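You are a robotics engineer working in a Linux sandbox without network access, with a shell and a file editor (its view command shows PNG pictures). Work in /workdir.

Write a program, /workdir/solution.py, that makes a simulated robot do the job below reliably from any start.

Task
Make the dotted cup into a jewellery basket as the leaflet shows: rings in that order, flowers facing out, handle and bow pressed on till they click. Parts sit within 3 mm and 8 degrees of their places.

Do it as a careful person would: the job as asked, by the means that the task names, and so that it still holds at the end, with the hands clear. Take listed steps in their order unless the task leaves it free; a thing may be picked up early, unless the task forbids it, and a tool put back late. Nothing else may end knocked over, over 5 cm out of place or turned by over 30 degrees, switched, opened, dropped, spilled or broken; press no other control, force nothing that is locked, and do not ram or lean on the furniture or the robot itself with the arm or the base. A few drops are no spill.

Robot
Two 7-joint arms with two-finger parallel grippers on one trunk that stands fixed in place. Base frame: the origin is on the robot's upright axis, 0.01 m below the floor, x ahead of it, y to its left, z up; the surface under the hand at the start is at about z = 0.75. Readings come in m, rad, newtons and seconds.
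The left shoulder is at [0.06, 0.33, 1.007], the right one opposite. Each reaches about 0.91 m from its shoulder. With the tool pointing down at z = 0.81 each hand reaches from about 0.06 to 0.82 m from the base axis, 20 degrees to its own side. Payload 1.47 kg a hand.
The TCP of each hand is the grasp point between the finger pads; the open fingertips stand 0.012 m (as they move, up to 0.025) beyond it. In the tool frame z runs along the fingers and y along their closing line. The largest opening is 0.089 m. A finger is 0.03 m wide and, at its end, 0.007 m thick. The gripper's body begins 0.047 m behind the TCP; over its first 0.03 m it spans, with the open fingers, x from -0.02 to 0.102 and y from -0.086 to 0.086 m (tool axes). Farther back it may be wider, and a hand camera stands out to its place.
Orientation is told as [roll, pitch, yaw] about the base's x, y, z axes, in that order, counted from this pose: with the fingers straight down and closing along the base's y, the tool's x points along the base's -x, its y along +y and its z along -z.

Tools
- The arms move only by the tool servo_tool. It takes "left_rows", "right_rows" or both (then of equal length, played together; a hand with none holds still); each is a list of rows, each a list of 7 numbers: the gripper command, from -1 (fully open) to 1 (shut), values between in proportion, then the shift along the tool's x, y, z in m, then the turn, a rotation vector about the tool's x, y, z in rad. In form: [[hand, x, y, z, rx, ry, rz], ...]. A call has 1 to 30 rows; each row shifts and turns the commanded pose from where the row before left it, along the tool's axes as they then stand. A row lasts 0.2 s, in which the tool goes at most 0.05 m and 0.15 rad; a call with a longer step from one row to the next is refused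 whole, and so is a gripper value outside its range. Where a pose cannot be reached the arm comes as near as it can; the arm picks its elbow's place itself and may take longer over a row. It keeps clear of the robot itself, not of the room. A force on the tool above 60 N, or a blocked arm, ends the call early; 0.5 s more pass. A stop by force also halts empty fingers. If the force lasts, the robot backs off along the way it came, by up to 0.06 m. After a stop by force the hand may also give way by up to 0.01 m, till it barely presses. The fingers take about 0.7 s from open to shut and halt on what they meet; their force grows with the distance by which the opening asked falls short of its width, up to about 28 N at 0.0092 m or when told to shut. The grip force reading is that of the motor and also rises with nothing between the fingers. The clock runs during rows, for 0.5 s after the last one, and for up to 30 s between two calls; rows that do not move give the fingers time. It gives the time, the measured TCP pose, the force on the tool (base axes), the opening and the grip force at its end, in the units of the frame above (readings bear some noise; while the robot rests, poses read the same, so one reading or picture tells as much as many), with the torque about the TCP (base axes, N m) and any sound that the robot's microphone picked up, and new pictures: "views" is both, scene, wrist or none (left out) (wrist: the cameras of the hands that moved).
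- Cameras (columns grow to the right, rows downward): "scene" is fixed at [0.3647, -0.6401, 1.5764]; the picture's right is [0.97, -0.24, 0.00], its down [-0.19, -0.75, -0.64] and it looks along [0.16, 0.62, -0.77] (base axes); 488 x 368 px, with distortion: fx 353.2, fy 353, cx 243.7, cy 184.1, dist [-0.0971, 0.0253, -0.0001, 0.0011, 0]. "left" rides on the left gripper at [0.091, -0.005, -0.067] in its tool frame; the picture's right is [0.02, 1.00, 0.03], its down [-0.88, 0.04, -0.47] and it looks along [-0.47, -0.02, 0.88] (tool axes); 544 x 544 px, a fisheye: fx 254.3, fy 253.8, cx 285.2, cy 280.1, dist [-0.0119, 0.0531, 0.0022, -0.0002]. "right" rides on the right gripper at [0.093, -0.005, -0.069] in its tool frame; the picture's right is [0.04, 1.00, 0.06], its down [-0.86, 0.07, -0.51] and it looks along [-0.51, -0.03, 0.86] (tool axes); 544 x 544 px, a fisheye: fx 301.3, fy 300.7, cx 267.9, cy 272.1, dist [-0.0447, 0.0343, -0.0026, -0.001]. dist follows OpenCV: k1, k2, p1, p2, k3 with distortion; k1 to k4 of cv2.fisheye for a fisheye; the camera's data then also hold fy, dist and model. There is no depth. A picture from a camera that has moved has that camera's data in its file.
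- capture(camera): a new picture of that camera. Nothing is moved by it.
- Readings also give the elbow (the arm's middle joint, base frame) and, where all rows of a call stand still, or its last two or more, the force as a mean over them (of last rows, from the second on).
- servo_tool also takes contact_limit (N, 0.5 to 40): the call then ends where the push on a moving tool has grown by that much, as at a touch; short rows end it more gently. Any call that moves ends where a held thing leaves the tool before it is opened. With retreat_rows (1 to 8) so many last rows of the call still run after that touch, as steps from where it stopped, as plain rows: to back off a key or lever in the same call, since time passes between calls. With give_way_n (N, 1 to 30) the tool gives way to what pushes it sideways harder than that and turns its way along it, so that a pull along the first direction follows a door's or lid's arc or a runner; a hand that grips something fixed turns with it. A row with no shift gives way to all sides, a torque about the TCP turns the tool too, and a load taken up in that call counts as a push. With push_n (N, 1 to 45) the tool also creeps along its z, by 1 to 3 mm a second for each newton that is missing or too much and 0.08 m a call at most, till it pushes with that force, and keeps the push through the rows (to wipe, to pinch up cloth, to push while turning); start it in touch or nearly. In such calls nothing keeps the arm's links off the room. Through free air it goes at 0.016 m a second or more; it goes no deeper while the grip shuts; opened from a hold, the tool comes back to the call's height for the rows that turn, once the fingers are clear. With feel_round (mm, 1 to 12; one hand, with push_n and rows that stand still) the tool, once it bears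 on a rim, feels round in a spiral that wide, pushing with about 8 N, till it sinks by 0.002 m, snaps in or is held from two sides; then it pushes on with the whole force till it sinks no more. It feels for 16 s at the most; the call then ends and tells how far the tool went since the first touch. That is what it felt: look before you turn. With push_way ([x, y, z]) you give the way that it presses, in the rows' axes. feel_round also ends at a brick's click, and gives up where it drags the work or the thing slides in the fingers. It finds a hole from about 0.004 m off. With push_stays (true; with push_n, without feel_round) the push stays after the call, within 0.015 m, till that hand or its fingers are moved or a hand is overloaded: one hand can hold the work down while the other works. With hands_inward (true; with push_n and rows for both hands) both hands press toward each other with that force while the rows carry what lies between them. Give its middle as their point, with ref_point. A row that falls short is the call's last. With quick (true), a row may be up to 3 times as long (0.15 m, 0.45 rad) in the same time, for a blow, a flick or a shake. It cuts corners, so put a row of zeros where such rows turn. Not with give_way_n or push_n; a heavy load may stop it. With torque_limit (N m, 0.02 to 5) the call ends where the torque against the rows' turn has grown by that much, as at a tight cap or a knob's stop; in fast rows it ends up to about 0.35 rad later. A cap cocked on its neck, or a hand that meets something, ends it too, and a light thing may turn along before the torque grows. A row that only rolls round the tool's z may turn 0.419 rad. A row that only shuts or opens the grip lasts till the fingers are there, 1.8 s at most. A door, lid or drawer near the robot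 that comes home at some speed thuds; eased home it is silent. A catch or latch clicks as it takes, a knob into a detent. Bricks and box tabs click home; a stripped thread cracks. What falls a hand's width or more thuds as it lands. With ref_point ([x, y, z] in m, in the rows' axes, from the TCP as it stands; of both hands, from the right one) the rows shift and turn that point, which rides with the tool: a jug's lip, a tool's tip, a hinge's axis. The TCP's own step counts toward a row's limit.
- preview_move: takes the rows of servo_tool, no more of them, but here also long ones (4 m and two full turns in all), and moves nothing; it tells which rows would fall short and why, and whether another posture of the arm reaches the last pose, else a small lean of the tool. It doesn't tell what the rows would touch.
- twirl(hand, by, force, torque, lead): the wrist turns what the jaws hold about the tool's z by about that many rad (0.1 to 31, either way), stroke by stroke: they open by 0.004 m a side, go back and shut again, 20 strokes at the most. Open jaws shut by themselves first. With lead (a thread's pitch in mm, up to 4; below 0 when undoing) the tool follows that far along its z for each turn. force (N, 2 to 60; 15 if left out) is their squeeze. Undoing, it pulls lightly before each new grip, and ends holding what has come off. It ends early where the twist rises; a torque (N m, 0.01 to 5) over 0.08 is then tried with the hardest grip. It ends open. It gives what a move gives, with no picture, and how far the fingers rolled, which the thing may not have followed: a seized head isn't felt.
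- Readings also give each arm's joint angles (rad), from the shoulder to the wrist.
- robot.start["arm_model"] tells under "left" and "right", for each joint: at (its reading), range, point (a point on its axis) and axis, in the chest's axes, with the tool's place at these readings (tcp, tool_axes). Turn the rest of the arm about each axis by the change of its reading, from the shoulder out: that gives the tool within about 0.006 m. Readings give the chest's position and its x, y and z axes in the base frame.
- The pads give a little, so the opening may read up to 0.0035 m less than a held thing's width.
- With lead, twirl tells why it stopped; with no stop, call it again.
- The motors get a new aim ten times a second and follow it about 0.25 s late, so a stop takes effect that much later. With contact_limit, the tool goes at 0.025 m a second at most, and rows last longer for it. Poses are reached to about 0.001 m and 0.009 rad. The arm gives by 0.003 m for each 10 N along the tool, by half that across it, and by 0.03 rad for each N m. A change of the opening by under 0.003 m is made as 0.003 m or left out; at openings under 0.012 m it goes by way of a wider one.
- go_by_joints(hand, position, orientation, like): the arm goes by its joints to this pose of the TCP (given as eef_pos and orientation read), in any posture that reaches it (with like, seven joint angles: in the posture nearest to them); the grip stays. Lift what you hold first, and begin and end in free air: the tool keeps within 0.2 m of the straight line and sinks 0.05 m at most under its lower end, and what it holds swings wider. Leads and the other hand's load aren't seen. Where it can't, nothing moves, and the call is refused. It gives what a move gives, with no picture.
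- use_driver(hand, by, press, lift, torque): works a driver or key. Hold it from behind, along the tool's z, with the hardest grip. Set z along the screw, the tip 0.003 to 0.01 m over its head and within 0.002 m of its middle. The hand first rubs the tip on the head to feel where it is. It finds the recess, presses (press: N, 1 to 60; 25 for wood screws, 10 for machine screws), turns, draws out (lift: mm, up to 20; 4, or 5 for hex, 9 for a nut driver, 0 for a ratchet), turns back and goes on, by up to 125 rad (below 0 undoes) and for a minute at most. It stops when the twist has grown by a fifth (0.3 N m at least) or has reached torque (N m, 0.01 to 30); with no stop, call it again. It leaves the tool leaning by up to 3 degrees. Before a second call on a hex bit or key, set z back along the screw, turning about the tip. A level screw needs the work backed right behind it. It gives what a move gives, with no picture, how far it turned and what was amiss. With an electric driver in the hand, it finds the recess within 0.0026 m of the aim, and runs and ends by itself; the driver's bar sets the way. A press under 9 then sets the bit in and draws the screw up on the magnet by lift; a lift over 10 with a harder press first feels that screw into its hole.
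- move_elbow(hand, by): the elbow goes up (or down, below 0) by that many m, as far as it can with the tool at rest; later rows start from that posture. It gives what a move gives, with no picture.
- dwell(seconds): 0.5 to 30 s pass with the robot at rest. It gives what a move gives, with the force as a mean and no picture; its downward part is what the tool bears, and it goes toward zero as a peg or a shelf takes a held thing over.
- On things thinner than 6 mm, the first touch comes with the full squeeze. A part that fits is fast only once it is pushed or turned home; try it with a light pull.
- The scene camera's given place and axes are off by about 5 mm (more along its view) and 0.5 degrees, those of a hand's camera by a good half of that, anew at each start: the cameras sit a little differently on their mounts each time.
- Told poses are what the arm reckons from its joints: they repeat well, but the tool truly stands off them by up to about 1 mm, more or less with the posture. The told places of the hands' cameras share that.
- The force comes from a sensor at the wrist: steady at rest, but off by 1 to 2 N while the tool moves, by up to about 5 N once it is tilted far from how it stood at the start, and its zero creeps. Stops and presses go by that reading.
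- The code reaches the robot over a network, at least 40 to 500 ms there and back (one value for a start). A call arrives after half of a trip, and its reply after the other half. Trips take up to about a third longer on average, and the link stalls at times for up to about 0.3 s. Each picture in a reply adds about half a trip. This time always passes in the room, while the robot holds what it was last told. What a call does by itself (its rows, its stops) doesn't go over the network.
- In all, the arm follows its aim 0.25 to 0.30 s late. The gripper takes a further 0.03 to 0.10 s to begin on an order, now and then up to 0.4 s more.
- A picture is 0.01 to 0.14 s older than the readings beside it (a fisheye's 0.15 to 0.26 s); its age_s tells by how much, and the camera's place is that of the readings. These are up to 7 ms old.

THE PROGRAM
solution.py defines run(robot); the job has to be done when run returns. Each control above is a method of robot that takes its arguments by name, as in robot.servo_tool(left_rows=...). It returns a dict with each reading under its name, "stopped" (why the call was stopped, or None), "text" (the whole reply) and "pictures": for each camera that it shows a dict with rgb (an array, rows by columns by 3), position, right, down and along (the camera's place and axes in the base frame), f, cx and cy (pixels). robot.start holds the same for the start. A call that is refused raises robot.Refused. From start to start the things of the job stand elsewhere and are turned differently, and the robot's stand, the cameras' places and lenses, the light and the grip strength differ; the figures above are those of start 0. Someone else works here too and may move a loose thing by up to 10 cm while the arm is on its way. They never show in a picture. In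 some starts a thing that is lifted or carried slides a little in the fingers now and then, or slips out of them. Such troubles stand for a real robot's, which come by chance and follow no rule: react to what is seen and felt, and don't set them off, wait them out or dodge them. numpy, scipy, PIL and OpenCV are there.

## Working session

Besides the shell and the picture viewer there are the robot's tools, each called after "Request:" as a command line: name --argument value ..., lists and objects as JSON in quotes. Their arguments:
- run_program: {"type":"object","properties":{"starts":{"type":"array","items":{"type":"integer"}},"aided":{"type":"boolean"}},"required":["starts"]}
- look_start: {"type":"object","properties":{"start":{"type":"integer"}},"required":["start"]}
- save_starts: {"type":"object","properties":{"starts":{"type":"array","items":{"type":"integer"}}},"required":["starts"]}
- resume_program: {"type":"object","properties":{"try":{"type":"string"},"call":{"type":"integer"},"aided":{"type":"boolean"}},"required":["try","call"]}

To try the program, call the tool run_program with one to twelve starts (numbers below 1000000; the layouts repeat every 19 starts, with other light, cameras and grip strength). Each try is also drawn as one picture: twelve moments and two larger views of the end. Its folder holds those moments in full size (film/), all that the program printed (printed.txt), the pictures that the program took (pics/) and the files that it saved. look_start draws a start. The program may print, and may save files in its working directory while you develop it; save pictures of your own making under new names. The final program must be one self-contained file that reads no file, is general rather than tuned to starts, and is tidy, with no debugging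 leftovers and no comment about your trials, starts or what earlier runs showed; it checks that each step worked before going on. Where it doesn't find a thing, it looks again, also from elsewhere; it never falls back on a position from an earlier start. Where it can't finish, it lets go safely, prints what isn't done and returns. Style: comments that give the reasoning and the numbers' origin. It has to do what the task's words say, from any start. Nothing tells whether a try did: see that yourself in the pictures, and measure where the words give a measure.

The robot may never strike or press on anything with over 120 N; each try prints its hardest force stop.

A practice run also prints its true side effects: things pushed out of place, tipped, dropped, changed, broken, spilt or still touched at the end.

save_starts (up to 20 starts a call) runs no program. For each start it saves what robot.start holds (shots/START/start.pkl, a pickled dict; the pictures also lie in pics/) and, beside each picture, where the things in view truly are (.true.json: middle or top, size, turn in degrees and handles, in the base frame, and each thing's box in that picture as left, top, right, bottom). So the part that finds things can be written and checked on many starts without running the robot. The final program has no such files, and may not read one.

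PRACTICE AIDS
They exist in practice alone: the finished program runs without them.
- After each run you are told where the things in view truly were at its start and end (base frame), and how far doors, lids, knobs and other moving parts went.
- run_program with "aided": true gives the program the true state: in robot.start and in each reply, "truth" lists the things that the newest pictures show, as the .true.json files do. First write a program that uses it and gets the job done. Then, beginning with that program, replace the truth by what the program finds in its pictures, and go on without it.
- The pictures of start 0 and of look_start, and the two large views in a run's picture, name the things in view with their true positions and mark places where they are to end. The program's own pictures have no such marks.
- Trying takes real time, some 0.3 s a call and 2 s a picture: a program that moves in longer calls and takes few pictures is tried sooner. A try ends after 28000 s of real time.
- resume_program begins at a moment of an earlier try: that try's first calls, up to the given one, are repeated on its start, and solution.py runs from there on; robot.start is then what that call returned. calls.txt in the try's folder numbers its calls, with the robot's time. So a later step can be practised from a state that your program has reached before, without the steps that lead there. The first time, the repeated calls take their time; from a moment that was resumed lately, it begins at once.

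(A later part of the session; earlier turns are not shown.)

```bash
cd /workdir && cat src/30_vision.py src/40_finding.py
```

```text
# ---------------------------------------------------------------- pictures

def blur(image, by):
    return cv2.GaussianBlur(image, (0, 0), by)


def shows_colour(body, normals):
    """The light comes from above: the sides of the small white parts are as dark as anything."""
    return (normals @ body.pose[2, :3] > 0.4) | (body.name not in (WHITE_PEG, BOW))


class View:
    """A picture of a hand camera (a fisheye), with the camera's pose and the picture's edges."""

    def __init__(self, picture, fix=np.eye(4), screens=()):
        told = frame(picture['along'], picture['right'], picture['position'])
        self.pose, self.screens = told @ fix, list(screens)
        self.focal = np.array([picture['f'], picture['fy']])
        self.centre = np.array([picture['cx'], picture['cy']])
        self.lens = np.r_[np.asarray(picture['dist'])[::-1], 1]
        self.raw = np.ascontiguousarray(picture['rgb'], np.uint8)
        self.rgb = blur(self.raw.astype(np.float32), 0.6)

    @property
    def eye(self):
        return self.pose[:3, 3]

    def slopes(self):
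        """The colours' slopes to the right and downward, and the level they are set against."""
        return (cv2.Scharr(self.rgb, cv2.CV_32F, 1, 0) / 32, cv2.Scharr(self.rgb, cv2.CV_32F, 0, 1) / 32,
                blur(self.rgb, 3) + 30)

    def grain(self):
        """Which way the edges run, as cosine and sine of twice the angle; near 0 where none is."""
        right, down = (slope / self.slopes[2] for slope in self.slopes[:2])
        uu, vv, uv = (right ** 2).sum(2), (down ** 2).sum(2), (right * down).sum(2)
        norm = cv2.dilate(uu + vv, np.ones((5, 5))) + 0.03 ** 2
        return blur(np.dstack([(uu - vv) / norm, 2 * uv / norm]), 0.8)

    def bustle(self):
        """How strongly edges cross nearby: high on small things, low on wood grain and long edges."""
        right, down = (slope / self.slopes[2] for slope in self.slopes[:2])
        uu, vv, uv = (blur(a.sum(2), 3) for a in (right ** 2, down ** 2, right * down))
        weaker = (uu + vv - np.hypot(uu - vv, 2 * uv)) / 2
        return np.sqrt(np.maximum(weaker - np.median(weaker), 0))

    def tinge(self, colour, pixels):
        return np.log(self.sample(self.rgb, pixels) + 12) @ TINGES[colour]

    def project(self, points):
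        q = carry(inverse(self.pose), points)
        across = np.hypot(q[..., 0], q[..., 1]) + 1e-12
        angle = np.minimum(np.arctan2(across, q[..., 2]), 1.5)
        stretch = angle * np.polyval(self.lens, angle ** 2) / across
        return q[..., :2] * stretch[..., None] * self.focal + self.centre

    def rays(self, pixels):
        flat = (np.asarray(pixels, float) - self.centre) / self.focal
        angles = np.linspace(0, 1.5, 300)
        angle = np.interp(np.linalg.norm(flat, axis=-1, keepdims=True),
                          angles * np.polyval(self.lens, angles ** 2), angles)
        return np.concatenate([unit(flat) * np.sin(angle), np.cos(angle)], -1) @ self.pose[:3, :3].T

    def inside(self, pixels, rim=4):
        """Within the frame and within the lens's circle, whose radius is 0.59 of the frame."""
        side = self.raw.shape[0]
        off = np.abs(pixels - side / 2)
        return (off.max(-1) < side / 2 - rim) & (np.linalg.norm(off, axis=-1) < 0.56 * side - rim)

    @staticmethod
    def sample(image, pixels):
        grid = np.asarray(pixels, np.float32)
        out = grid if not grid.size else cv2.remap(image, grid.reshape(len(grid), -1, 2), None, cv2.INTER_LINEAR)
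        return out.reshape(grid.shape[:-1] + image.shape[2:])

    def clear(self, points, body, others):
        """Which of the body's points can be seen."""
        seen = self.inside(self.project(points))
        for other in dict.fromkeys([body, *others, *self.screens]):
            margin = -0.15 * MM if other is body else 0.3 * MM
            seen[seen] = ~other.hides(points[seen], self.eye, margin)
        return seen

    def unexplained(self, bodies):
        """A mask of the picture without the hands and these bodies."""
        mask = self.inside(np.indices(self.raw.shape[:2]).T).astype(np.float32, 'C')
        for body in [*bodies, *self.screens]:
            for piece in body.shape.pieces:
                corners = body.outward(piece.corners)
                if piece.colour != 'board' and ((corners - self.eye) @ self.pose[:3, 2]).max() > 0.03:
                    cv2.fillConvexPoly(mask, cv2.convexHull(self.project(corners).astype(np.int32)), 0)
        return cv2.erode(mask, np.ones((7, 7)))

    def outline(self, body, others=()):
        """The body's visible edges: points, pixels, outward normals, lengths in pixels, tinges."""
        edges = body.shape.edges
        facing = np.einsum('nkd,nd->nk', edges[:, 2:4], body.inward(self.eye) - edges[:, 0]) > 0
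        rim = facing[:, 0] != facing[:, 1]
        keep = np.nonzero(rim | (facing[:, 0] & body.shape.sharp))[0]
        keep = keep[self.clear(body.outward(edges[keep, 0]), body, others)]
        edges, rim = edges[keep], rim[keep]
        points = body.outward(edges[:, 0])
        pixels = self.project(points)
        along = self.project(body.outward(edges[:, 0] + edges[:, 1])) - pixels
        out = self.project(body.outward(edges[:, 0] + edges[:, 4] * 0.1 * MM)) - pixels
        normals = unit(along)[:, ::-1] * (1, -1)
        normals *= np.sign((normals * out).sum(1, keepdims=True))
        # A crease between two faces in view often shows faintly or not at all: it counts half.
        lengths = np.linalg.norm(along, axis=1) * np.where(rim, 1, 0.5)
        faces = np.where(facing[keep, :1], edges[:, 2], edges[:, 3])
        return points, pixels, normals, lengths, edges[:, 5] * (rim & shows_colour(body, faces))[:, None]

    def nearest_edges(self, pixels, normals, tinges, reach):
        """How far along each normal the likeliest edge of the picture lies, and how clear it is."""
        steps = np.arange(-np.ceil(2 * reach) - 1, np.ceil(2 * reach) + 1.1, 0.5)
        line = pixels[:, None] + steps[:, None] * normals[:, None]
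        level = self.sample(self.slopes[2], pixels)[:, None]
        right, down = (self.sample(slope, line) / level for slope in self.slopes[:2])
        u, v = normals.T[..., None, None]
        across, along = right * u + down * v, right * v - down * u
        slope = np.sqrt(np.maximum((across ** 2).sum(2) - 2 * (along ** 2).sum(2), 0))
        before, at, after = slope[:, :-4], slope[:, 2:-2], slope[:, 4:]
        peak = (at >= slope[:, 1:-3]) & (at > slope[:, 3:-1]) & (at > before) & (at > after)
        wrong_way = (across[:, 2:-2] * tinges[:, None]).sum(2) > 0
        clearness = peak * at ** 2 / (at ** 2 + 0.03 ** 2) * np.where(wrong_way, 0.1, 1)
        best = (clearness * at ** 0.3 * np.exp(-0.5 * (steps[2:-2] / reach) ** 2)).argmax(1)
        before, at, after, clearness = (a[np.arange(len(best)), best]
                                        for a in (before, at, after, clearness))
        bend = np.maximum(2 * at - before - after, 1e-6)
        return steps[best + 2] + np.clip((after - before) / (2 * bend), -0.5, 0.5), clearness


def fit(views, loose, fixed=(), slack=0.3 * MM, mount=None, reaches=(4, 3, 2, 1.5, 1, 1)):
    """Moves bodies till their edges lie on those of the pictures; gives each one's matched share.

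    loose maps each body to the ways in which it may be off (see leeway). Each picture may have
    been taken about slack away from its told place, as the arm stands off its readings. With
    mount, a leeway in the camera's axes, the camera is moved on its bracket as well, and the
    hand's own fingers serve as landmarks.
    """
    bodies = list(loose)
    ways = list(loose.values()) + [leeway(slack, 0)] * len(views)
    ways.append(leeway(0, 0) if mount is None else mount)
    ends = np.cumsum([0] + [way.shape[1] for way in ways])
    # Each way as a map from all the unknowns, which are in units of their expected spread.
    ways = [np.pad(way, ((0, 0), (a, ends[-1] - b))) for way, a, b in zip(ways, ends, ends[1:])]
    body_ways, view_ways, mount_way = dict(zip(bodies, ways)), ways[len(bodies):-1], ways[-1]
    total, shares = np.zeros(ends[-1]), np.zeros(len(bodies) + 1)
    for reach in reaches:
        found = []
        for view, view_way in zip(views, view_ways):
            for number, body in enumerate(bodies + ([] if mount is None else view.screens[:1])):
                points, pixels, normals, length, tinges = view.outline(body, bodies + list(fixed))
                if not len(points):
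                    continue
                moved = view.project(points[:, None] + 1e-5 * np.eye(3)) - pixels[:, None]
                pull = np.einsum('nkd,nd->nk', moved, normals) / 1e-5
                axes, arm = view.pose[:3, :3], points - body.middle
                rows = -pull @ view_way[:3]
                rows -= np.c_[pull @ axes, np.cross(points - view.eye, pull) @ axes] @ mount_way[:6]
                if body in loose:
                    rows += np.c_[pull, np.cross(arm, pull), (arm * pull).sum(1)] @ body_ways[body]
                found.append((rows, *view.nearest_edges(pixels, normals, tinges, reach), length,
                              np.full(len(rows), number)))
        if not found:
            break
        rows, gaps, clearness, lengths, owners = (np.concatenate(a) for a in zip(*found))
        step = np.zeros(len(total))
        for _ in range(4):
            # Each 8 px of edge is taken as one reading good to half a pixel; strays fade out.
            trust = clearness * lengths / 2 * (reach / (reach ** 2 + (gaps - rows @ step) ** 2)) ** 2
            step = np.linalg.solve((rows.T * trust) @ rows + np.eye(len(total)),
                                   rows.T @ (trust * gaps) - total)
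        total += step
        for body, way in body_ways.items():
            by, middle = way @ step, body.middle
            body.pose, body.size = turn(by[3:6]) @ body.pose, body.size * (1 + by[6])
            body.pose = shift(middle + by[:3] - body.middle) @ body.pose
        by = mount_way @ step
        for view, way in zip(views, view_ways):
            view.pose = shift(way[:3] @ step) @ view.pose @ shift(by[:3]) @ turn(by[3:6])
        matched = clearness * lengths * np.exp(-0.5 * (gaps - rows @ step) ** 2)
        shares = (np.bincount(owners, matched, len(shares))
                  / (np.bincount(owners, lengths, len(shares)) + 5))
    for view, way in zip(views, view_ways):
        view.off = way[:3] @ total
        view.pose = shift(-view.off) @ view.pose
    return shares


def leeway(place, angle, size=0.0, axes=np.eye(4)):
    """How far a body may be off along and about the given axes, and in size: one column each."""
    ways = np.diag(np.r_[np.broadcast_to(place, 3), np.broadcast_to(angle, 3), size])
    ways[:3], ways[3:6] = axes[:3, :3] @ ways[:3], axes[:3, :3] @ ways[3:6]
    return ways[:, ways.any(0)]


# ---------------------------------------------------------------- finding things in pictures

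# How each thing may rest: which way is down in its own axes, and after how many degrees of turn
# about the vertical it looks the same again (0: it is round).
RESTS = {CUP: [(-Z, 180)], POST: [(-Z, 0), (X + 0.53 * Z, 360)], HANDLE: [(-Z, 180), (Y, 360)],
         BOW: [(Y, 360), (-Z, 180), (Z, 180), (X, 360)], **dict.fromkeys(RINGS, [(-Z, 0), (X, 180)]),
         **dict.fromkeys(PEGS, [(down, 360) for down in (Y, -Z, -Y, Z, X - Y, -X - Y)])}
COLOURS = {POST: 'blue', HANDLE: 'red', BOW: 'white', WHITE_PEG: 'white', YELLOW_PEG: 'yellow'}
CELL = 3 * MM
GROUND = np.dstack(np.mgrid[0.21:1:CELL, -0.85:0.7:CELL, :1])  # the table top, as far as the arms reach


def laid(name, spot, size, down, yaw):
    """The thing with its middle over the spot and its lowest point at that level."""
    body = Body(SHAPES[name], turn(Z * yaw * DEG) @ inverse(frame(-down, X if abs(down[0]) < 0.9 else Z)), size, name)
    return body.at(shift(spot - np.r_[body.middle[:2], body.bottom]) @ body.pose)


def resting(name, spot, size):
    """The thing in all its resting poses, turned in steps that move its far end by 4 mm."""
    return [laid(name, spot, size, down, yaw) for down, period in RESTS[name]
            for yaw in np.linspace(0, period, int(period * DEG * SHAPES[name].radius / (4 * MM)) + 1, False)]


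def colour_contrast(views, body, others):
    """How well the body's coloured parts stand out in that colour from all around: -1 to 1."""
    colour, skin, contrasts = COLOURS[body.name], body.shape.skin, []
    points = body.outward(skin[(body.shape.colours == colour) & shows_colour(body, skin[:, 1]), 0])
    for view in views:
        own = view.project(points[view.clear(points, body, others)])
        if len(own) > 10:
            gap = 1 + 1.5 * MM * view.focal[0] / np.linalg.norm(body.middle - view.eye)
            around = (own[:, None] + circle(2 * gap, 0, count=6)[:, :2]).reshape(-1, 2)
            around = around[cKDTree(own).query(around)[0] > gap]
            on, off = view.tinge(colour, own), view.tinge(colour, around)
            contrasts.append(np.tanh((on[:, None] - off) / 0.2).mean())
    return np.mean(contrasts) if contrasts else 0


def weigh(views, body, play, others=(), reaches=(3, 2, 1.5, 1, 1)):
    """Fits the body and notes its match.

    That is the share of its edges that are seen, less if its colour is off or it would be sunk
    in another body. A thing in plain view gets 0.6 to 0.9, a chance likeness seldom over 0.5.
    """
    body.match = fit(views, {body: play}, others, 0.5 * MM, reaches=reaches)[0]
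    if body.name in COLOURS and COLOURS[body.name] in body.shape.colours:
        body.match -= 0.5 * max(0.5 - colour_contrast(views, body, others), 0)
    core = body.outward(body.shape.core)
    if any((other.distance(core) < 0).mean() > 0.5 for other in others if other.name):
        body.match -= 0.4
    return body.match


def seek(views, guesses, span, rises, play, others=(), keep=14):
    """The best fit among the guesses, each slid by up to span and raised by each of the rises."""
    pixel = min(np.linalg.norm(guesses[0].middle - view.eye) / view.focal[0] for view in views)
    steps = np.linspace(-span, span, int(span / pixel) + 1)
    offsets = np.array(list(itertools.product(steps, steps, rises, [1])), np.float32)
    ranked = []
    for guess in guesses:
        score, length = np.zeros(len(offsets)), 20
        for view in views:
            points, pixels, normals, lengths, _ = view.outline(guess)
            if len(points):
                moves = (view.project(points + MM * np.eye(3)[:, None]) - pixels) / MM
                slid = offsets @ np.vstack([moves, pixels[None]]).reshape(4, -1).astype(np.float32)
                grain = view.sample(view.grain, slid.reshape(len(offsets), -1, 2))
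                u, v = normals.T
                wanted = np.c_[u * u - v * v, 2 * u * v] * lengths[:, None]
                score += grain.reshape(len(offsets), -1) @ wanted.ravel().astype(np.float32)
                length += lengths.sum()
        slid = guess.at(shift(offsets[score.argmax(), :3]) @ guess.pose)
        ranked.append((-score.max() / length ** 0.7, slid))
    best = [body for _, body in sorted(ranked, key=COST)[:keep]]
    return max(best, key=lambda body: weigh(views, body, play, others))


def nearest(views, point, count=3):
    """The nearest views that show this point."""
    showing = [view for view in views if view.inside(view.project(point), 25)
               and not any(hand.hides(point[None], view.eye, 3 * MM) for hand in view.screens)]
    return sorted(showing or views, key=lambda view: np.linalg.norm(view.eye - point))[:count]


class Chart:
    """Where on the table the views show something besides the known bodies."""

    def __init__(self, views, table, known):
        self.ground, total, weights = GROUND + Z * table, 0, 0.1
        points = self.ground + Z * 12 * MM
        for view in views:
            pixels = view.project(points)
            weight = (0.3 / np.maximum(np.linalg.norm(points - view.eye, axis=2), 0.25)) ** 4
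            weight *= view.sample(view.unexplained(known), pixels)
            total, weights = total + weight * view.sample(view.bustle, pixels), weights + weight
        self.cells = (total / weights).astype(np.float32)

    def spots(self, radius, count):
        """The likeliest places for a thing of this radius."""
        cells = blur(self.cells, radius / 2.5 / CELL) - blur(self.cells, (radius + 0.02) / CELL)
        tops = (cells == cv2.dilate(cells, np.ones((5, 5)))) & (cells > 0.004)
        return list(self.ground[tops][np.argsort(-cells[tops])[:count]])

    def poses(self, marks, count=12):
        """The likeliest poses for a thing that shows at these places in its own frame."""
        poses = [shift(spot) @ turn(Z * yaw * DEG) @ shift(-mark) for spot in self.spots(0.012, 25)
                 for mark in marks for yaw in range(0, 360, 3)]
        places = np.array([carry(pose, [*marks, (0, 0, 0)]) for pose in poses])
        cells = View.sample(blur(self.cells, 2), (places[:, :-1] - GROUND[0, 0])[..., 1::-1] / CELL)
        scores, best = np.sqrt(np.minimum(cells, 0.06)).sum(1) + 0.5 * cells.sum(1), []
        for _ in range(count):
            best.append(poses[scores.argmax()])
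            scores[np.abs(places - places[scores.argmax()]).max((1, 2)) < 0.03] = 0
        return best

    def heaps(self):
        """Whatever else is large, as blocks 0.1 m high to keep clear of."""
        solid = cv2.morphologyEx(np.uint8(blur(self.cells, 3) > 0.015), cv2.MORPH_OPEN, np.ones((19, 19)))
        outlines = cv2.findContours(solid, cv2.RETR_EXTERNAL, cv2.CHAIN_APPROX_SIMPLE)[0]
        feet = [self.ground[line[:, 0, 1], line[:, 0, 0]] / MM for line in outlines]
        return [Body(Shape([Piece(np.vstack([foot, foot + Z * 100]))], gap=0.02), np.eye(4)) for foot in feet]


def find_leaflet(views, table):
    """Tries the sheet all over the table: just inside its edge it is whiter than just outside."""
    shape = SHAPES[LEAFLET]
    edge = shape.edges[::8, 0]
    inward = unit(edge.mean(0) - edge) * 0.018
    places, offers = GROUND[150::5, 60:-40:5].reshape(-1, 3) + Z * table, []
    for yaw in np.arange(-134, -45, 4) * DEG:
        sides = [carry(turn(Z * yaw), edge + way) + places[:, None] for way in (inward, -inward)]
        scores = 0
        for view in views:
            inner, outer = (view.project(points) for points in sides)
            step = view.tinge('paper', inner) - view.tinge('paper', outer)
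            scores = scores + (np.clip(step, -0.4, 0.4) * view.inside(inner) * view.inside(outer)).sum(1)
        offers.append((-scores.max(), yaw, places[scores.argmax()]))
    guesses = [Body(shape, shift(place) @ turn(Z * yaw), 1, LEAFLET) for _, yaw, place in sorted(offers)[:5]]
    play = leeway(0.02, (0, 0, 4 * DEG))
    return max(guesses, key=lambda body: weigh(views, body, play, reaches=(9, 7, 5, 4, 3, 2, 1, 1)))


def name_rings(samples):
    """Names four rings from the (view, points) that show each, by comparing them with one another."""
    red, yellow = ([np.concatenate([view.tinge(colour, view.project(points)) for view, points in ring])
                    for ring in samples] for colour in ('red', 'yellow'))
    traits = np.array([(y.mean(), np.percentile(r, 95), -np.percentile(r, 5)) for r, y in zip(red, yellow)])
    # The columns: golden, has red spots, has blue spots. The red stones are set in gold.
    likeness = traits @ np.array([(0.3, 0, 0), (-0.3, 0, 0), (0.3, 1, 0), (-0.3, 0, 1)]).T
    best = max(itertools.permutations(range(4)), key=lambda order: likeness[range(4), order].sum())
    return [RINGS[k] for k in best]


def read_ring_order(views, leaflet):
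    patch = np.array([(7 * np.sin(a), 0, up - 3.5 * np.cos(a))  # the ring's front, with the stones
                      for a in np.linspace(-1.3, 1.3, 21) for up in (-2, -1, 0)])
    icons = [leaflet.outward(carry(SHEET, patch + at) * MM) for at in ICONS]
    return name_rings([[(view, icon) for view in nearest(views, icon[0], 2)] for icon in icons])


def find_cup(views, table, known):
    """The first thing found, with its size and the table's height still open."""
    play, cups = leeway(4 * MM, (0, 0, 4 * DEG), 0.03), []
    for spot in Chart(views, table, known).spots(0.05, 5):
        near = nearest(views, spot, 4)
        sizes = [resting(CUP, spot, size)[0] for size in (0.92, 0.98, 1.04, 1.1)]
        cup = seek(near, sizes, 0.02, np.linspace(-9, 9, 7) * MM, play)
        cups.append(seek(near, resting(CUP, cup.pose[:3, 3], cup.size), 0, [0], play, keep=6))
    return max(cups, key=lambda cup: cup.match, default=None)


def find_board(views, name, chart, size):
    marks = STUDS if name == RING_BOARD else FINS + [np.add(BLOCK, (end, 0)) for end in (-35, 35)]
    play, boards = leeway((5 * MM, 5 * MM, 0), (0, 0, 3 * DEG)), []
    for pose in chart.poses(np.pad(marks, ((0, 0), (0, 1))) * MM * size):
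        guesses = [Body(SHAPES[name], pose @ turn(Z * k * DEG), size, name) for k in (-4, -2, 0, 2, 4)]
        boards.append(seek(nearest(views, pose[:3, 3]), guesses, 0.012, [0], play, keep=1))
    return max(boards, key=lambda board: board.match)


def find_part(views, name, spot, size, known):
    """The part's best fit near this spot: on the table, on a board or its edge, or in its holder."""
    rises = np.array([0, 2.5, BOARD_HEIGHT] + [STUD_HEIGHT] * (name in RINGS) + [8] * (name == HANDLE))
    play = leeway((2 * MM, 2 * MM, MM), (3 * DEG, 3 * DEG, 8 * DEG))
    others = [body for body in known if body.distance(spot[None])[0] < 0.08]
    span = 6 * MM + 0.3 * SHAPES[name].radius
    return seek(nearest(views, spot), resting(name, spot, size), span, rises * MM * size, play, others)
```

```bash
cd /workdir && cat src/50_arm.py
```

```text
# ---------------------------------------------------------------- the arms

class Setback(Exception):
    """A step went wrong in a way that a fresh look and another go may mend."""


# Link offsets and joint ranges, from the arm model with all joints turned back to zero.
UPPER_ARM, FOREARM, WRIST = np.array([(0.0525, 0, 0.293), (-0.0775, 0, 0.3425), (-0.076, 0, 0.247)])
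JOINT_RANGES = np.array([(-3.05, 3.05), (-2.02, 2.06), (-3.05, 3.05), (-0.05, 3.16),
                         (-3.05, 3.05), (-1.66, 3.11), (-3.05, 3.05)])
LEVERS = 0.6, 0.6, 0.4, 0.4, 0.25, 0.25, 0.1  # about how far each joint moves the hand, m a rad
WIDEST = 0.0888
FINGERS_DOWN = rigid(np.diag([-1.0, 1.0, -1.0]))  # the pose from which orientations are told
FAR_ENOUGH = 0.03
# Where each camera looks the table over from: x, y to its own side, z, and the tool's outward tilt.
STATIONS = [(0.66, 0.35, 1.05, 28), (0.66, 0.12, 1.05, 25), (0.5, 0.12, 1.15, 65),
            (0.52, 0.14, 1.05, 32), (0.52, 0.4, 1.05, 32)]


def clearance(a, b):
    """The gap between two bodies, as far as it matters."""
    small, large = sorted((a, b), key=lambda body: body.radius)
    if (np.linalg.norm(a.middle - b.middle) - a.radius - b.radius > FAR_ENOUGH
            or large.distance(small.middle[None])[0] - small.radius > FAR_ENOUGH):
        return FAR_ENOUGH
    gap = large.distance(small.outward(small.shape.cloud)).min()
    if not -2 * MM < gap < 8 * MM:
        return gap
    edges = np.vstack([large.shape.corners, large.shape.edges[:, 0]])
    return min(gap, small.distance(large.outward(edges)).min())


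class Arm:
    """One arm: its kinematics, its moves among the known things, and its camera."""

    def __init__(self, bench, name):
        self.bench, self.name, self.side = bench, name, 1 if name == 'left' else -1
        self.shoulder = np.array([0.06, 0.33 * self.side, 1.007])
        self.senses = np.array([-self.side, 1] * 4)[:7]
        self.aim, self.command = self.tool, np.clip(1 - 2 * self.opening / WIDEST, -1, 1)
        # The held body, the tool's pose in its frame, and the opening at which the fingers hold it.
        self.held, self.grasp, self.width = None, None, 0.0
        # The camera's told pose on the hand, and how far its true pose is found to be from that.
        self.bracket = inverse(self.tool) @ View(bench.readings['pictures'][name]).pose
        self.fix, self.finger_views = np.eye(4), []

    @property
    def other(self):
        return next(arm for arm in self.bench.arms if arm is not self)

    def reading(self, what):
        return np.array(self.bench.readings[f'{self.name}_{what}'], float)

    @property
    def tool(self):
        axes = Rotation.from_euler('xyz', self.reading('orientation')).as_matrix()
        return rigid(axes, self.reading('eef_pos')) @ FINGERS_DOWN

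    @property
    def joints(self):
        return self.reading('joint angles')

    @property
    def opening(self):
        return float(self.reading('gripper_width'))

    def hand(self, tool=None, opening=None):
        shape = hand_shape(round((self.opening if opening is None else opening) / MM * 2.5) / 2.5)
        return Body(shape, self.tool if tool is None else tool)

    def load(self, tool=None):
        """What the hand holds, where it is with the tool at that pose."""
        tool = self.tool if tool is None else tool
        return [self.held.at(tool @ inverse(self.grasp))] if self.held else []

    def check_hold(self):
        """Fingers that were told to shut close up at once when the thing is gone."""
        if self.held and self.opening < self.width - max(2.5 * MM, 0.3 * self.width):
            (body,), self.held, self.aim = self.load(), None, self.tool
            self.bench.things[body.name] = Body(self.bench.shape_of(body.name), body.pose, body.size, body.name)
            raise Setback(f'the {body.name} slipped out of the fingers')

    # -- kinematics

    def forward(self, joints):
        """The tool's pose, and balls (x, y, z, radius) that enclose the arm down to the flange."""
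        q = joints * self.senses
        upper = shift(self.shoulder) @ turn(Z * q[0]) @ turn(Y * q[1]) @ turn(Z * q[2])
        fore = upper @ shift(UPPER_ARM) @ turn(Y * q[3])
        wrist = fore @ shift(FOREARM) @ turn(Z * q[4]) @ turn(Y * q[5])
        centres = np.vstack([carry(upper, [UPPER_ARM / 2, UPPER_ARM]),
                             carry(fore, [FOREARM - Z * back for back in (0.26, 0.17, 0.09, 0)]),
                             carry(wrist, [WRIST - Z * back for back in (0.28, 0.23, 0.18)])])
        radii = [0.08, 0.09, 0.07, 0.06, 0.06, 0.075, 0.055, 0.055, 0.05]
        return wrist @ shift(WRIST) @ turn(Z * (q[6] + np.pi)), np.c_[centres, radii]

    def postures(self, tool, spare=0.12, bend=0):
        """The elbow-up postures with joint 3 at zero that reach this pose, the nearest first.

        Once joint 7 is chosen, the wrist's place and so joints 1, 2 and 4 follow. The right
        choices are those that leave the axis of joint 6 square to the forearm. bend is the sign
        that joint 6 must have: with something in the hand, the robot refuses to flip the wrist.
        """
        upper, fore = np.linalg.norm(UPPER_ARM), np.linalg.norm(FOREARM)
        x, y, z, place = tool[:3].T

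        def given(q7):
            cos, sin = np.cos(q7)[:, None], np.sin(q7)[:, None]
            x6, y6 = sin * y - cos * x, -sin * x - cos * y
            span = place - WRIST[0] * x6 - WRIST[2] * z - self.shoulder
            length, q1 = np.linalg.norm(span, axis=1), heading(span.T)
            pitch = np.arccos(span[:, 2] / length)
            up, down = (np.arccos(np.clip((a * a + length ** 2 - b * b) / (2 * a * length), -1, 1))
                        for a, b in ((upper, fore), (fore, upper)))
            q2 = pitch - up - np.arctan2(UPPER_ARM[0], UPPER_ARM[2])
            slope = (pitch + down - np.arctan2(FOREARM[0], FOREARM[2]))[:, None]
            out = unit(span * (1, 1, 0))
            x4, z4 = np.cos(slope) * out - np.sin(slope) * Z, np.sin(slope) * out + np.cos(slope) * Z
            y4 = out[:, [1, 0, 2]] * (-1, 1, 0)
            q5 = np.arctan2(-(y6 * x4).sum(1), (y6 * y4).sum(1))
            q6 = np.arctan2(-(x6 * z4).sum(1), z4 @ z)
            joints = np.c_[q1, q2, 0 * q1, slope[:, 0] - q2, q5, q6, q7] * self.senses
            return (y6 * z4).sum(1), joints, length

        grid = np.linspace(-np.pi, np.pi, 121)
        skew = given(grid)[0]
        k = np.nonzero((skew[:-1] > 0) != (skew[1:] > 0))[0]
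        _, joints, length = given(grid[k] + (grid[1] - grid[0]) * skew[k] / (skew[k] - skew[k + 1]))
        good = ((joints > JOINT_RANGES[:, 0] + spare) & (joints < JOINT_RANGES[:, 1] - spare)).all(1)
        good &= (0.24 < length) & (length < upper + fore - 0.05 * spare)  # not folded, not stretched
        bend = np.sign(self.joints[5]) if self.held else bend
        return sorted(joints[good & (joints[:, 5] * bend >= 0.5 * spare * abs(bend))], key=self.effort)

    def effort(self, joints):
        return np.abs(joints - self.joints) @ (1, 1, 1, 1, 0.7, 0.7, 0.3)

    def strain(self, joints):
        """Grows toward the ends of the joints' ranges, and with a twisted wrist."""
        low, high = JOINT_RANGES.T
        return (((2 * joints - low - high) / (high - low)) ** 4).sum() + 0.2 * abs(joints[4])

    def follows(self, joints, tools):
        """Whether the arm passes smoothly from this posture through these nearby poses."""
        for tool in tools:
            near = [q for q in self.postures(tool, 0.06, np.sign(joints[5])) if np.abs(q - joints).max() < 0.45]
            if not near:
                return False
            joints = near[0]
        return True

    # -- room to move

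    def hand_room(self, tool, things, opening=None, loaded=True):
        movers = [self.hand(tool, opening)] + (self.load(tool) if loaded else [])
        return min([body.bottom - self.bench.table for body in movers]
                   + [clearance(body, thing) for body in movers for thing in things])

    def arm_room(self, joints, things):
        """The links keep 2 cm more from everything than the hand: the arm picks its own elbow."""
        balls = self.forward(joints)[1]
        heights = [balls[:, 2] - self.bench.table, np.hypot(*balls[:, :2].T) - 0.12]  # the trunk
        gaps = heights + [thing.distance(balls[:, :3]) for thing in things if thing.radius > 0.04]
        return (np.array(gaps) - balls[:, 3]).min() - 0.02

    def room_to_other(self, joints, loaded=True):
        other = self.other
        (tool, balls), (_, others) = self.forward(joints), other.forward(other.joints)
        hand, other_hand = self.hand(tool), other.hand()
        between = np.linalg.norm(balls[:, None, :3] - others[:, :3], axis=2)
        links = min((between - balls[:, 3:] - others[:, 3]).min(),
                    (hand.distance(others[:, :3]) - others[:, 3]).min(),
                    (other_hand.distance(balls[:, :3]) - balls[:, 3]).min())
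        return min([links - 0.02] + [clearance(a, b) - 0.005 for a in [hand] + self.load(tool)
                                     for b in [other_hand] + other.load() * loaded])

    def rooms(self, joints):
        things = self.bench.standing()
        return np.array([self.hand_room(self.forward(joints)[0], things), self.arm_room(joints, things),
                         self.room_to_other(joints)])

    def route(self, goal):
        """Postures to pass on the way to this one: as low as will do, so that a slip does no harm."""
        def raised(joints, by):
            tool = self.forward(joints)[0]
            inward = unit((self.shoulder - tool[:3, 3]) * (1, 1, 0))
            near = [q for back in (0, 0.5) for q in self.postures(shift((Z + back * inward) * by) @ tool)
                    if np.abs(q - joints).max() < 0.4 + 4 * by]
            return near[:1]

        @functools.lru_cache(None)
        def free(a, b, slope):
            """Halves the leg till the room at the middle of each bit covers the whole bit.

            2 cm of room are asked, but less near an end of the way that has less itself.
            """
            bits = [(np.array(a), np.array(b))]
            for a, b in bits:
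                middle = (a + b) / 2
                rooms, place = self.rooms(middle), self.forward(middle)[0][:3, 3]
                need = np.min([there - 2 * MM + slope * np.linalg.norm(place - end) for there, end in ends], 0)
                if (rooms < np.minimum(need, 0.02)).any():
                    return False
                if np.abs(b - middle) @ LEVERS > max(min(rooms + (0, 0.02, 0.005)), 4 * MM):
                    bits += [(a, middle), (middle, b)]
            return True

        start = self.joints
        ends = [(np.minimum(self.rooms(q), 0.012), self.forward(q)[0][:3, 3]) for q in (start, goal)]
        if ends[1][0][0] < 0:
            return None
        ways = [[]]
        for by in (0.03, 0.06, 0.1, 0.16, 0.24):
            up, down = raised(start, by), raised(goal, by)
            ways += [up, down, up + down]
        ways += [way[:1] + self.postures(self.home)[:1] + way[1:] for way in ways if len(way) == 2]
        for k, swerve in enumerate(np.random.default_rng(0).normal(size=(40, 7)) * (1, 1, 0, 1, 1, 0, 1)):
            aside = start + (goal - start) * (k * 0.618 % 1) + swerve * (0.1 + 0.01 * k)  # as a last resort
            ways.append([np.clip(aside, *(JOINT_RANGES + (0.15, -0.15)).T)])
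        for slope, way in itertools.product((0.1, 0.02), ways):
            stops = [tuple(q) for q in [start, *way, goal]]
            if all(free(a, b, slope) for a, b in zip(stops, stops[1:])):
                return way + [goal]
        return None

    # -- moves

    @property
    def home(self):
        return shift([0.33, 0.36 * self.side, 1.0]) @ turn(Z * -self.side) @ FINGERS_DOWN

    def go_by_joints(self, joints):
        tool = self.forward(joints)[0]
        angles = Rotation.from_matrix((tool @ FINGERS_DOWN)[:3, :3]).as_euler('xyz')
        reply = self.bench.call('go_by_joints', hand=self.name, position=tool[:3, 3].tolist(),
                                orientation=angles.tolist(), like=joints.tolist())
        self.aim = tool
        if reply['stopped'] or apart(self.tool, tool)[0] > 0.01:
            self.aim = self.tool
            raise Setback(f'the {self.name} arm did not get through')

    def travel(self, goal):
        """Goes to this posture if there is a free way, in legs short enough to keep to it."""
        way = self.route(goal)
        for a, b in zip([self.joints] + (way or []), way or []):
            legs = int(np.ceil((np.abs(b - a) / (0.8, 0.8, 0.8, 0.8, 1, 1, 2.5)).max() + 1e-6))
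            for share in np.arange(1, legs + 1) / legs:
                self.go_by_joints(a + share * (b - a))
        return way is not None

    def go(self, tool, then=()):
        """Goes to this pose, in a posture from which the poses in then can follow."""
        postures = [q for q in self.postures(tool, bend=bool(then)) if self.follows(q, then)
                    and self.arm_room(q, self.bench.standing()) > 0]
        if any(self.room_to_other(q) > 0.015 and self.travel(q) for q in postures):
            return
        if postures:
            self.other.park()
        if not any(self.travel(q) for q in postures):
            raise Setback(f'there is no free way for the {self.name} arm')

    def park(self):
        if apart(self.tool, self.home)[0] > 0.01:
            any(self.travel(q) for q in self.postures(self.home))
        self.open_up()

    def line(self, goal, step=0.012, **options):
        """Moves straight, by so much a row of 0.2 s; gives how far short of the goal it was stopped."""
        distance, angle = apart(self.aim, goal)  # rows count from the last aim, not from the reading
        count = int(max(distance / step, angle / 0.06)) + 1
        by, spin = (goal - self.aim)[:3, 3] / count, rotvec(inverse(self.aim) @ goal) / count
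        rows = [[self.command, *by @ (self.aim @ turn(spin * k))[:3, :3], *spin] for k in range(count)]
        for batch in np.array_split(rows, (count + 29) // 30):
            reply = self.bench.call('servo_tool', **{f'{self.name}_rows': batch.tolist()}, **options)
            if reply['stopped'] or 'out of reach' in reply['text']:
                # After a touch the aim stays on the line, unless the hand has given way sideways.
                on_line = shift(unit(by) * (unit(by) @ (self.tool - goal)[:3, 3])) @ goal
                touched = "on the row's line" in reply['text'] and angle < 0.5 * DEG
                self.aim = on_line if touched and apart(on_line, self.tool)[0] < 1.2 * MM else self.tool
                return apart(self.aim, goal)[0]
        self.aim = goal
        return 0.0

    def rise(self, by):
        return self.line(shift(Z * by) @ self.aim)

    def jaws(self, opening, steps=1):
        last, self.command = self.command, np.clip(1 - 2 * opening / WIDEST, -1, 1)
        rows = np.zeros((steps, 7))
        rows[:, 0] = np.linspace(last, self.command, steps + 1)[1:]
        self.bench.call('servo_tool', **{f'{self.name}_rows': rows.tolist()})

    def jaws_free(self, opening):
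        """Whether the empty fingers meet nothing on their way to this opening."""
        return all(self.hand_room(self.tool, self.bench.standing(), between) > 5 * MM
                   for between in np.linspace(self.opening, opening, 5))

    def open_up(self):
        """Gets the empty fingers out of the camera's way."""
        if not self.held and self.command > -1 and self.jaws_free(WIDEST):
            self.jaws(WIDEST)

    def narrow(self, opening):
        """Closes the empty fingers this far, at a place where they can't catch anything."""
        if not self.jaws_free(opening):
            self.park()
        if not self.jaws_free(opening):
            raise Setback(f'the {self.name} hand has no room to close')
        self.jaws(opening)

    # -- the camera

    def view(self):
        """A picture, once the arm has settled: it is up to 0.26 s older than its readings."""
        self.bench.settle()
        picture = self.bench.call('capture', camera=self.name)['pictures'][self.name]
        return View(picture, self.fix, [self.hand(), self.other.hand()])

    def fit_mount(self, views, loose, play, **options):
        before = views[0].pose
        shares = fit(views, loose, mount=play, **options)
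        self.fix = self.fix @ inverse(before) @ views[0].pose
        return shares[0]

    def sight_fingers(self):
        """The camera sits some mm off its told place; the hand's own fingers show by how much."""
        views = self.finger_views = [self.view()]
        self.fit_mount(views, {}, leeway(5 * MM, 0), slack=0, reaches=(14, 12, 10, 8, 6, 4, 3, 2))
        for opening in (0.05, 0.02):
            self.jaws(opening)
            views.append(self.view())
        self.fit_mount(views, {}, leeway(5 * MM, 0.05 * DEG), slack=0)
        self.jaws(WIDEST)

    def tour(self, offset):
        """Pictures of this arm's half of the table."""
        views = []
        for x, y, z, tilt in STATIONS:
            pose = turn(-Y * tilt * DEG) @ turn(Z * np.pi) @ FINGERS_DOWN
            with contextlib.suppress(Setback):
                self.go(shift(offset + (x, y * self.side, z) - (pose @ self.bracket)[:3, 3]) @ pose)
                if not self.finger_views:
                    self.sight_fingers()
                views.append(self.view())
        self.park()
        return views

    def close_ups(self, body, *outlooks, distances=(0.15, 0.19)):
        """Pictures of the body; an outlook is (degrees round from this arm's side, off the vertical)."""
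        views, back = [], heading(self.shoulder - body.middle)
        self.open_up()
        if np.linalg.norm([body.middle, self.tool[:3, 3]] - self.other.tool[:3, 3], axis=1).min() < 0.35:
            self.other.park()
        for around, off in outlooks:
            sides = [carry(turn(Z * (back + (around + more) * DEG)) @ turn(Y * lean * DEG), Z)
                     for lean in (off, 25) for more in (0, 30, -30, 60, -60)]
            if self.look_at(body, sides, distances):
                views.append(self.view())
        if not views:
            raise Setback(f'the {self.name} hand gets no view of the {body.name}')
        return views

    def look_at(self, body, sides, distances, shun=()):
        """Takes the camera to where it sees the body well, from the first of the sides if it can."""
        things, offers = self.bench.standing() + list(shun), []
        aims = [(5, 0), (25, 0), (10, -22), (10, 22)]  # degrees above and beside the picture's middle
        for (rank, side), distance, roll, (up, aside) in itertools.product(
                enumerate(unit(sides)), distances, range(0, 360, 30), aims):
            camera = frame(-side, (0.6, 0.8, 0), body.middle + side * distance)
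            camera = camera @ turn(Z * roll * DEG) @ turn((-up * DEG, aside * DEG, 0))
            tool = camera @ inverse(self.bracket @ self.fix)
            height = tool[2, 3] - self.bench.table
            if tool[2, 2] < -0.2 and height > 0.04:
                cost = 0.8 * rank + 40 * distance + bool(aside) + 40 * max(0.09 - height, 0)
                offers += [(cost + self.effort(q), q, tool, camera[:3, 3]) for q in self.postures(tool)]
        points = body.outward(body.shape.cloud[::len(body.shape.cloud) // 40 + 1])
        tries = 0
        for _, joints, tool, eye in sorted(offers, key=COST):
            if (tries < 6 and self.hand(tool).hides(points, eye, 0).mean() < 0.1
                    and self.hand_room(tool, things) > 0.015 and self.rooms(joints).min() > 0.015):
                tries += 1
                if self.travel(joints):
                    return True
        return False
```

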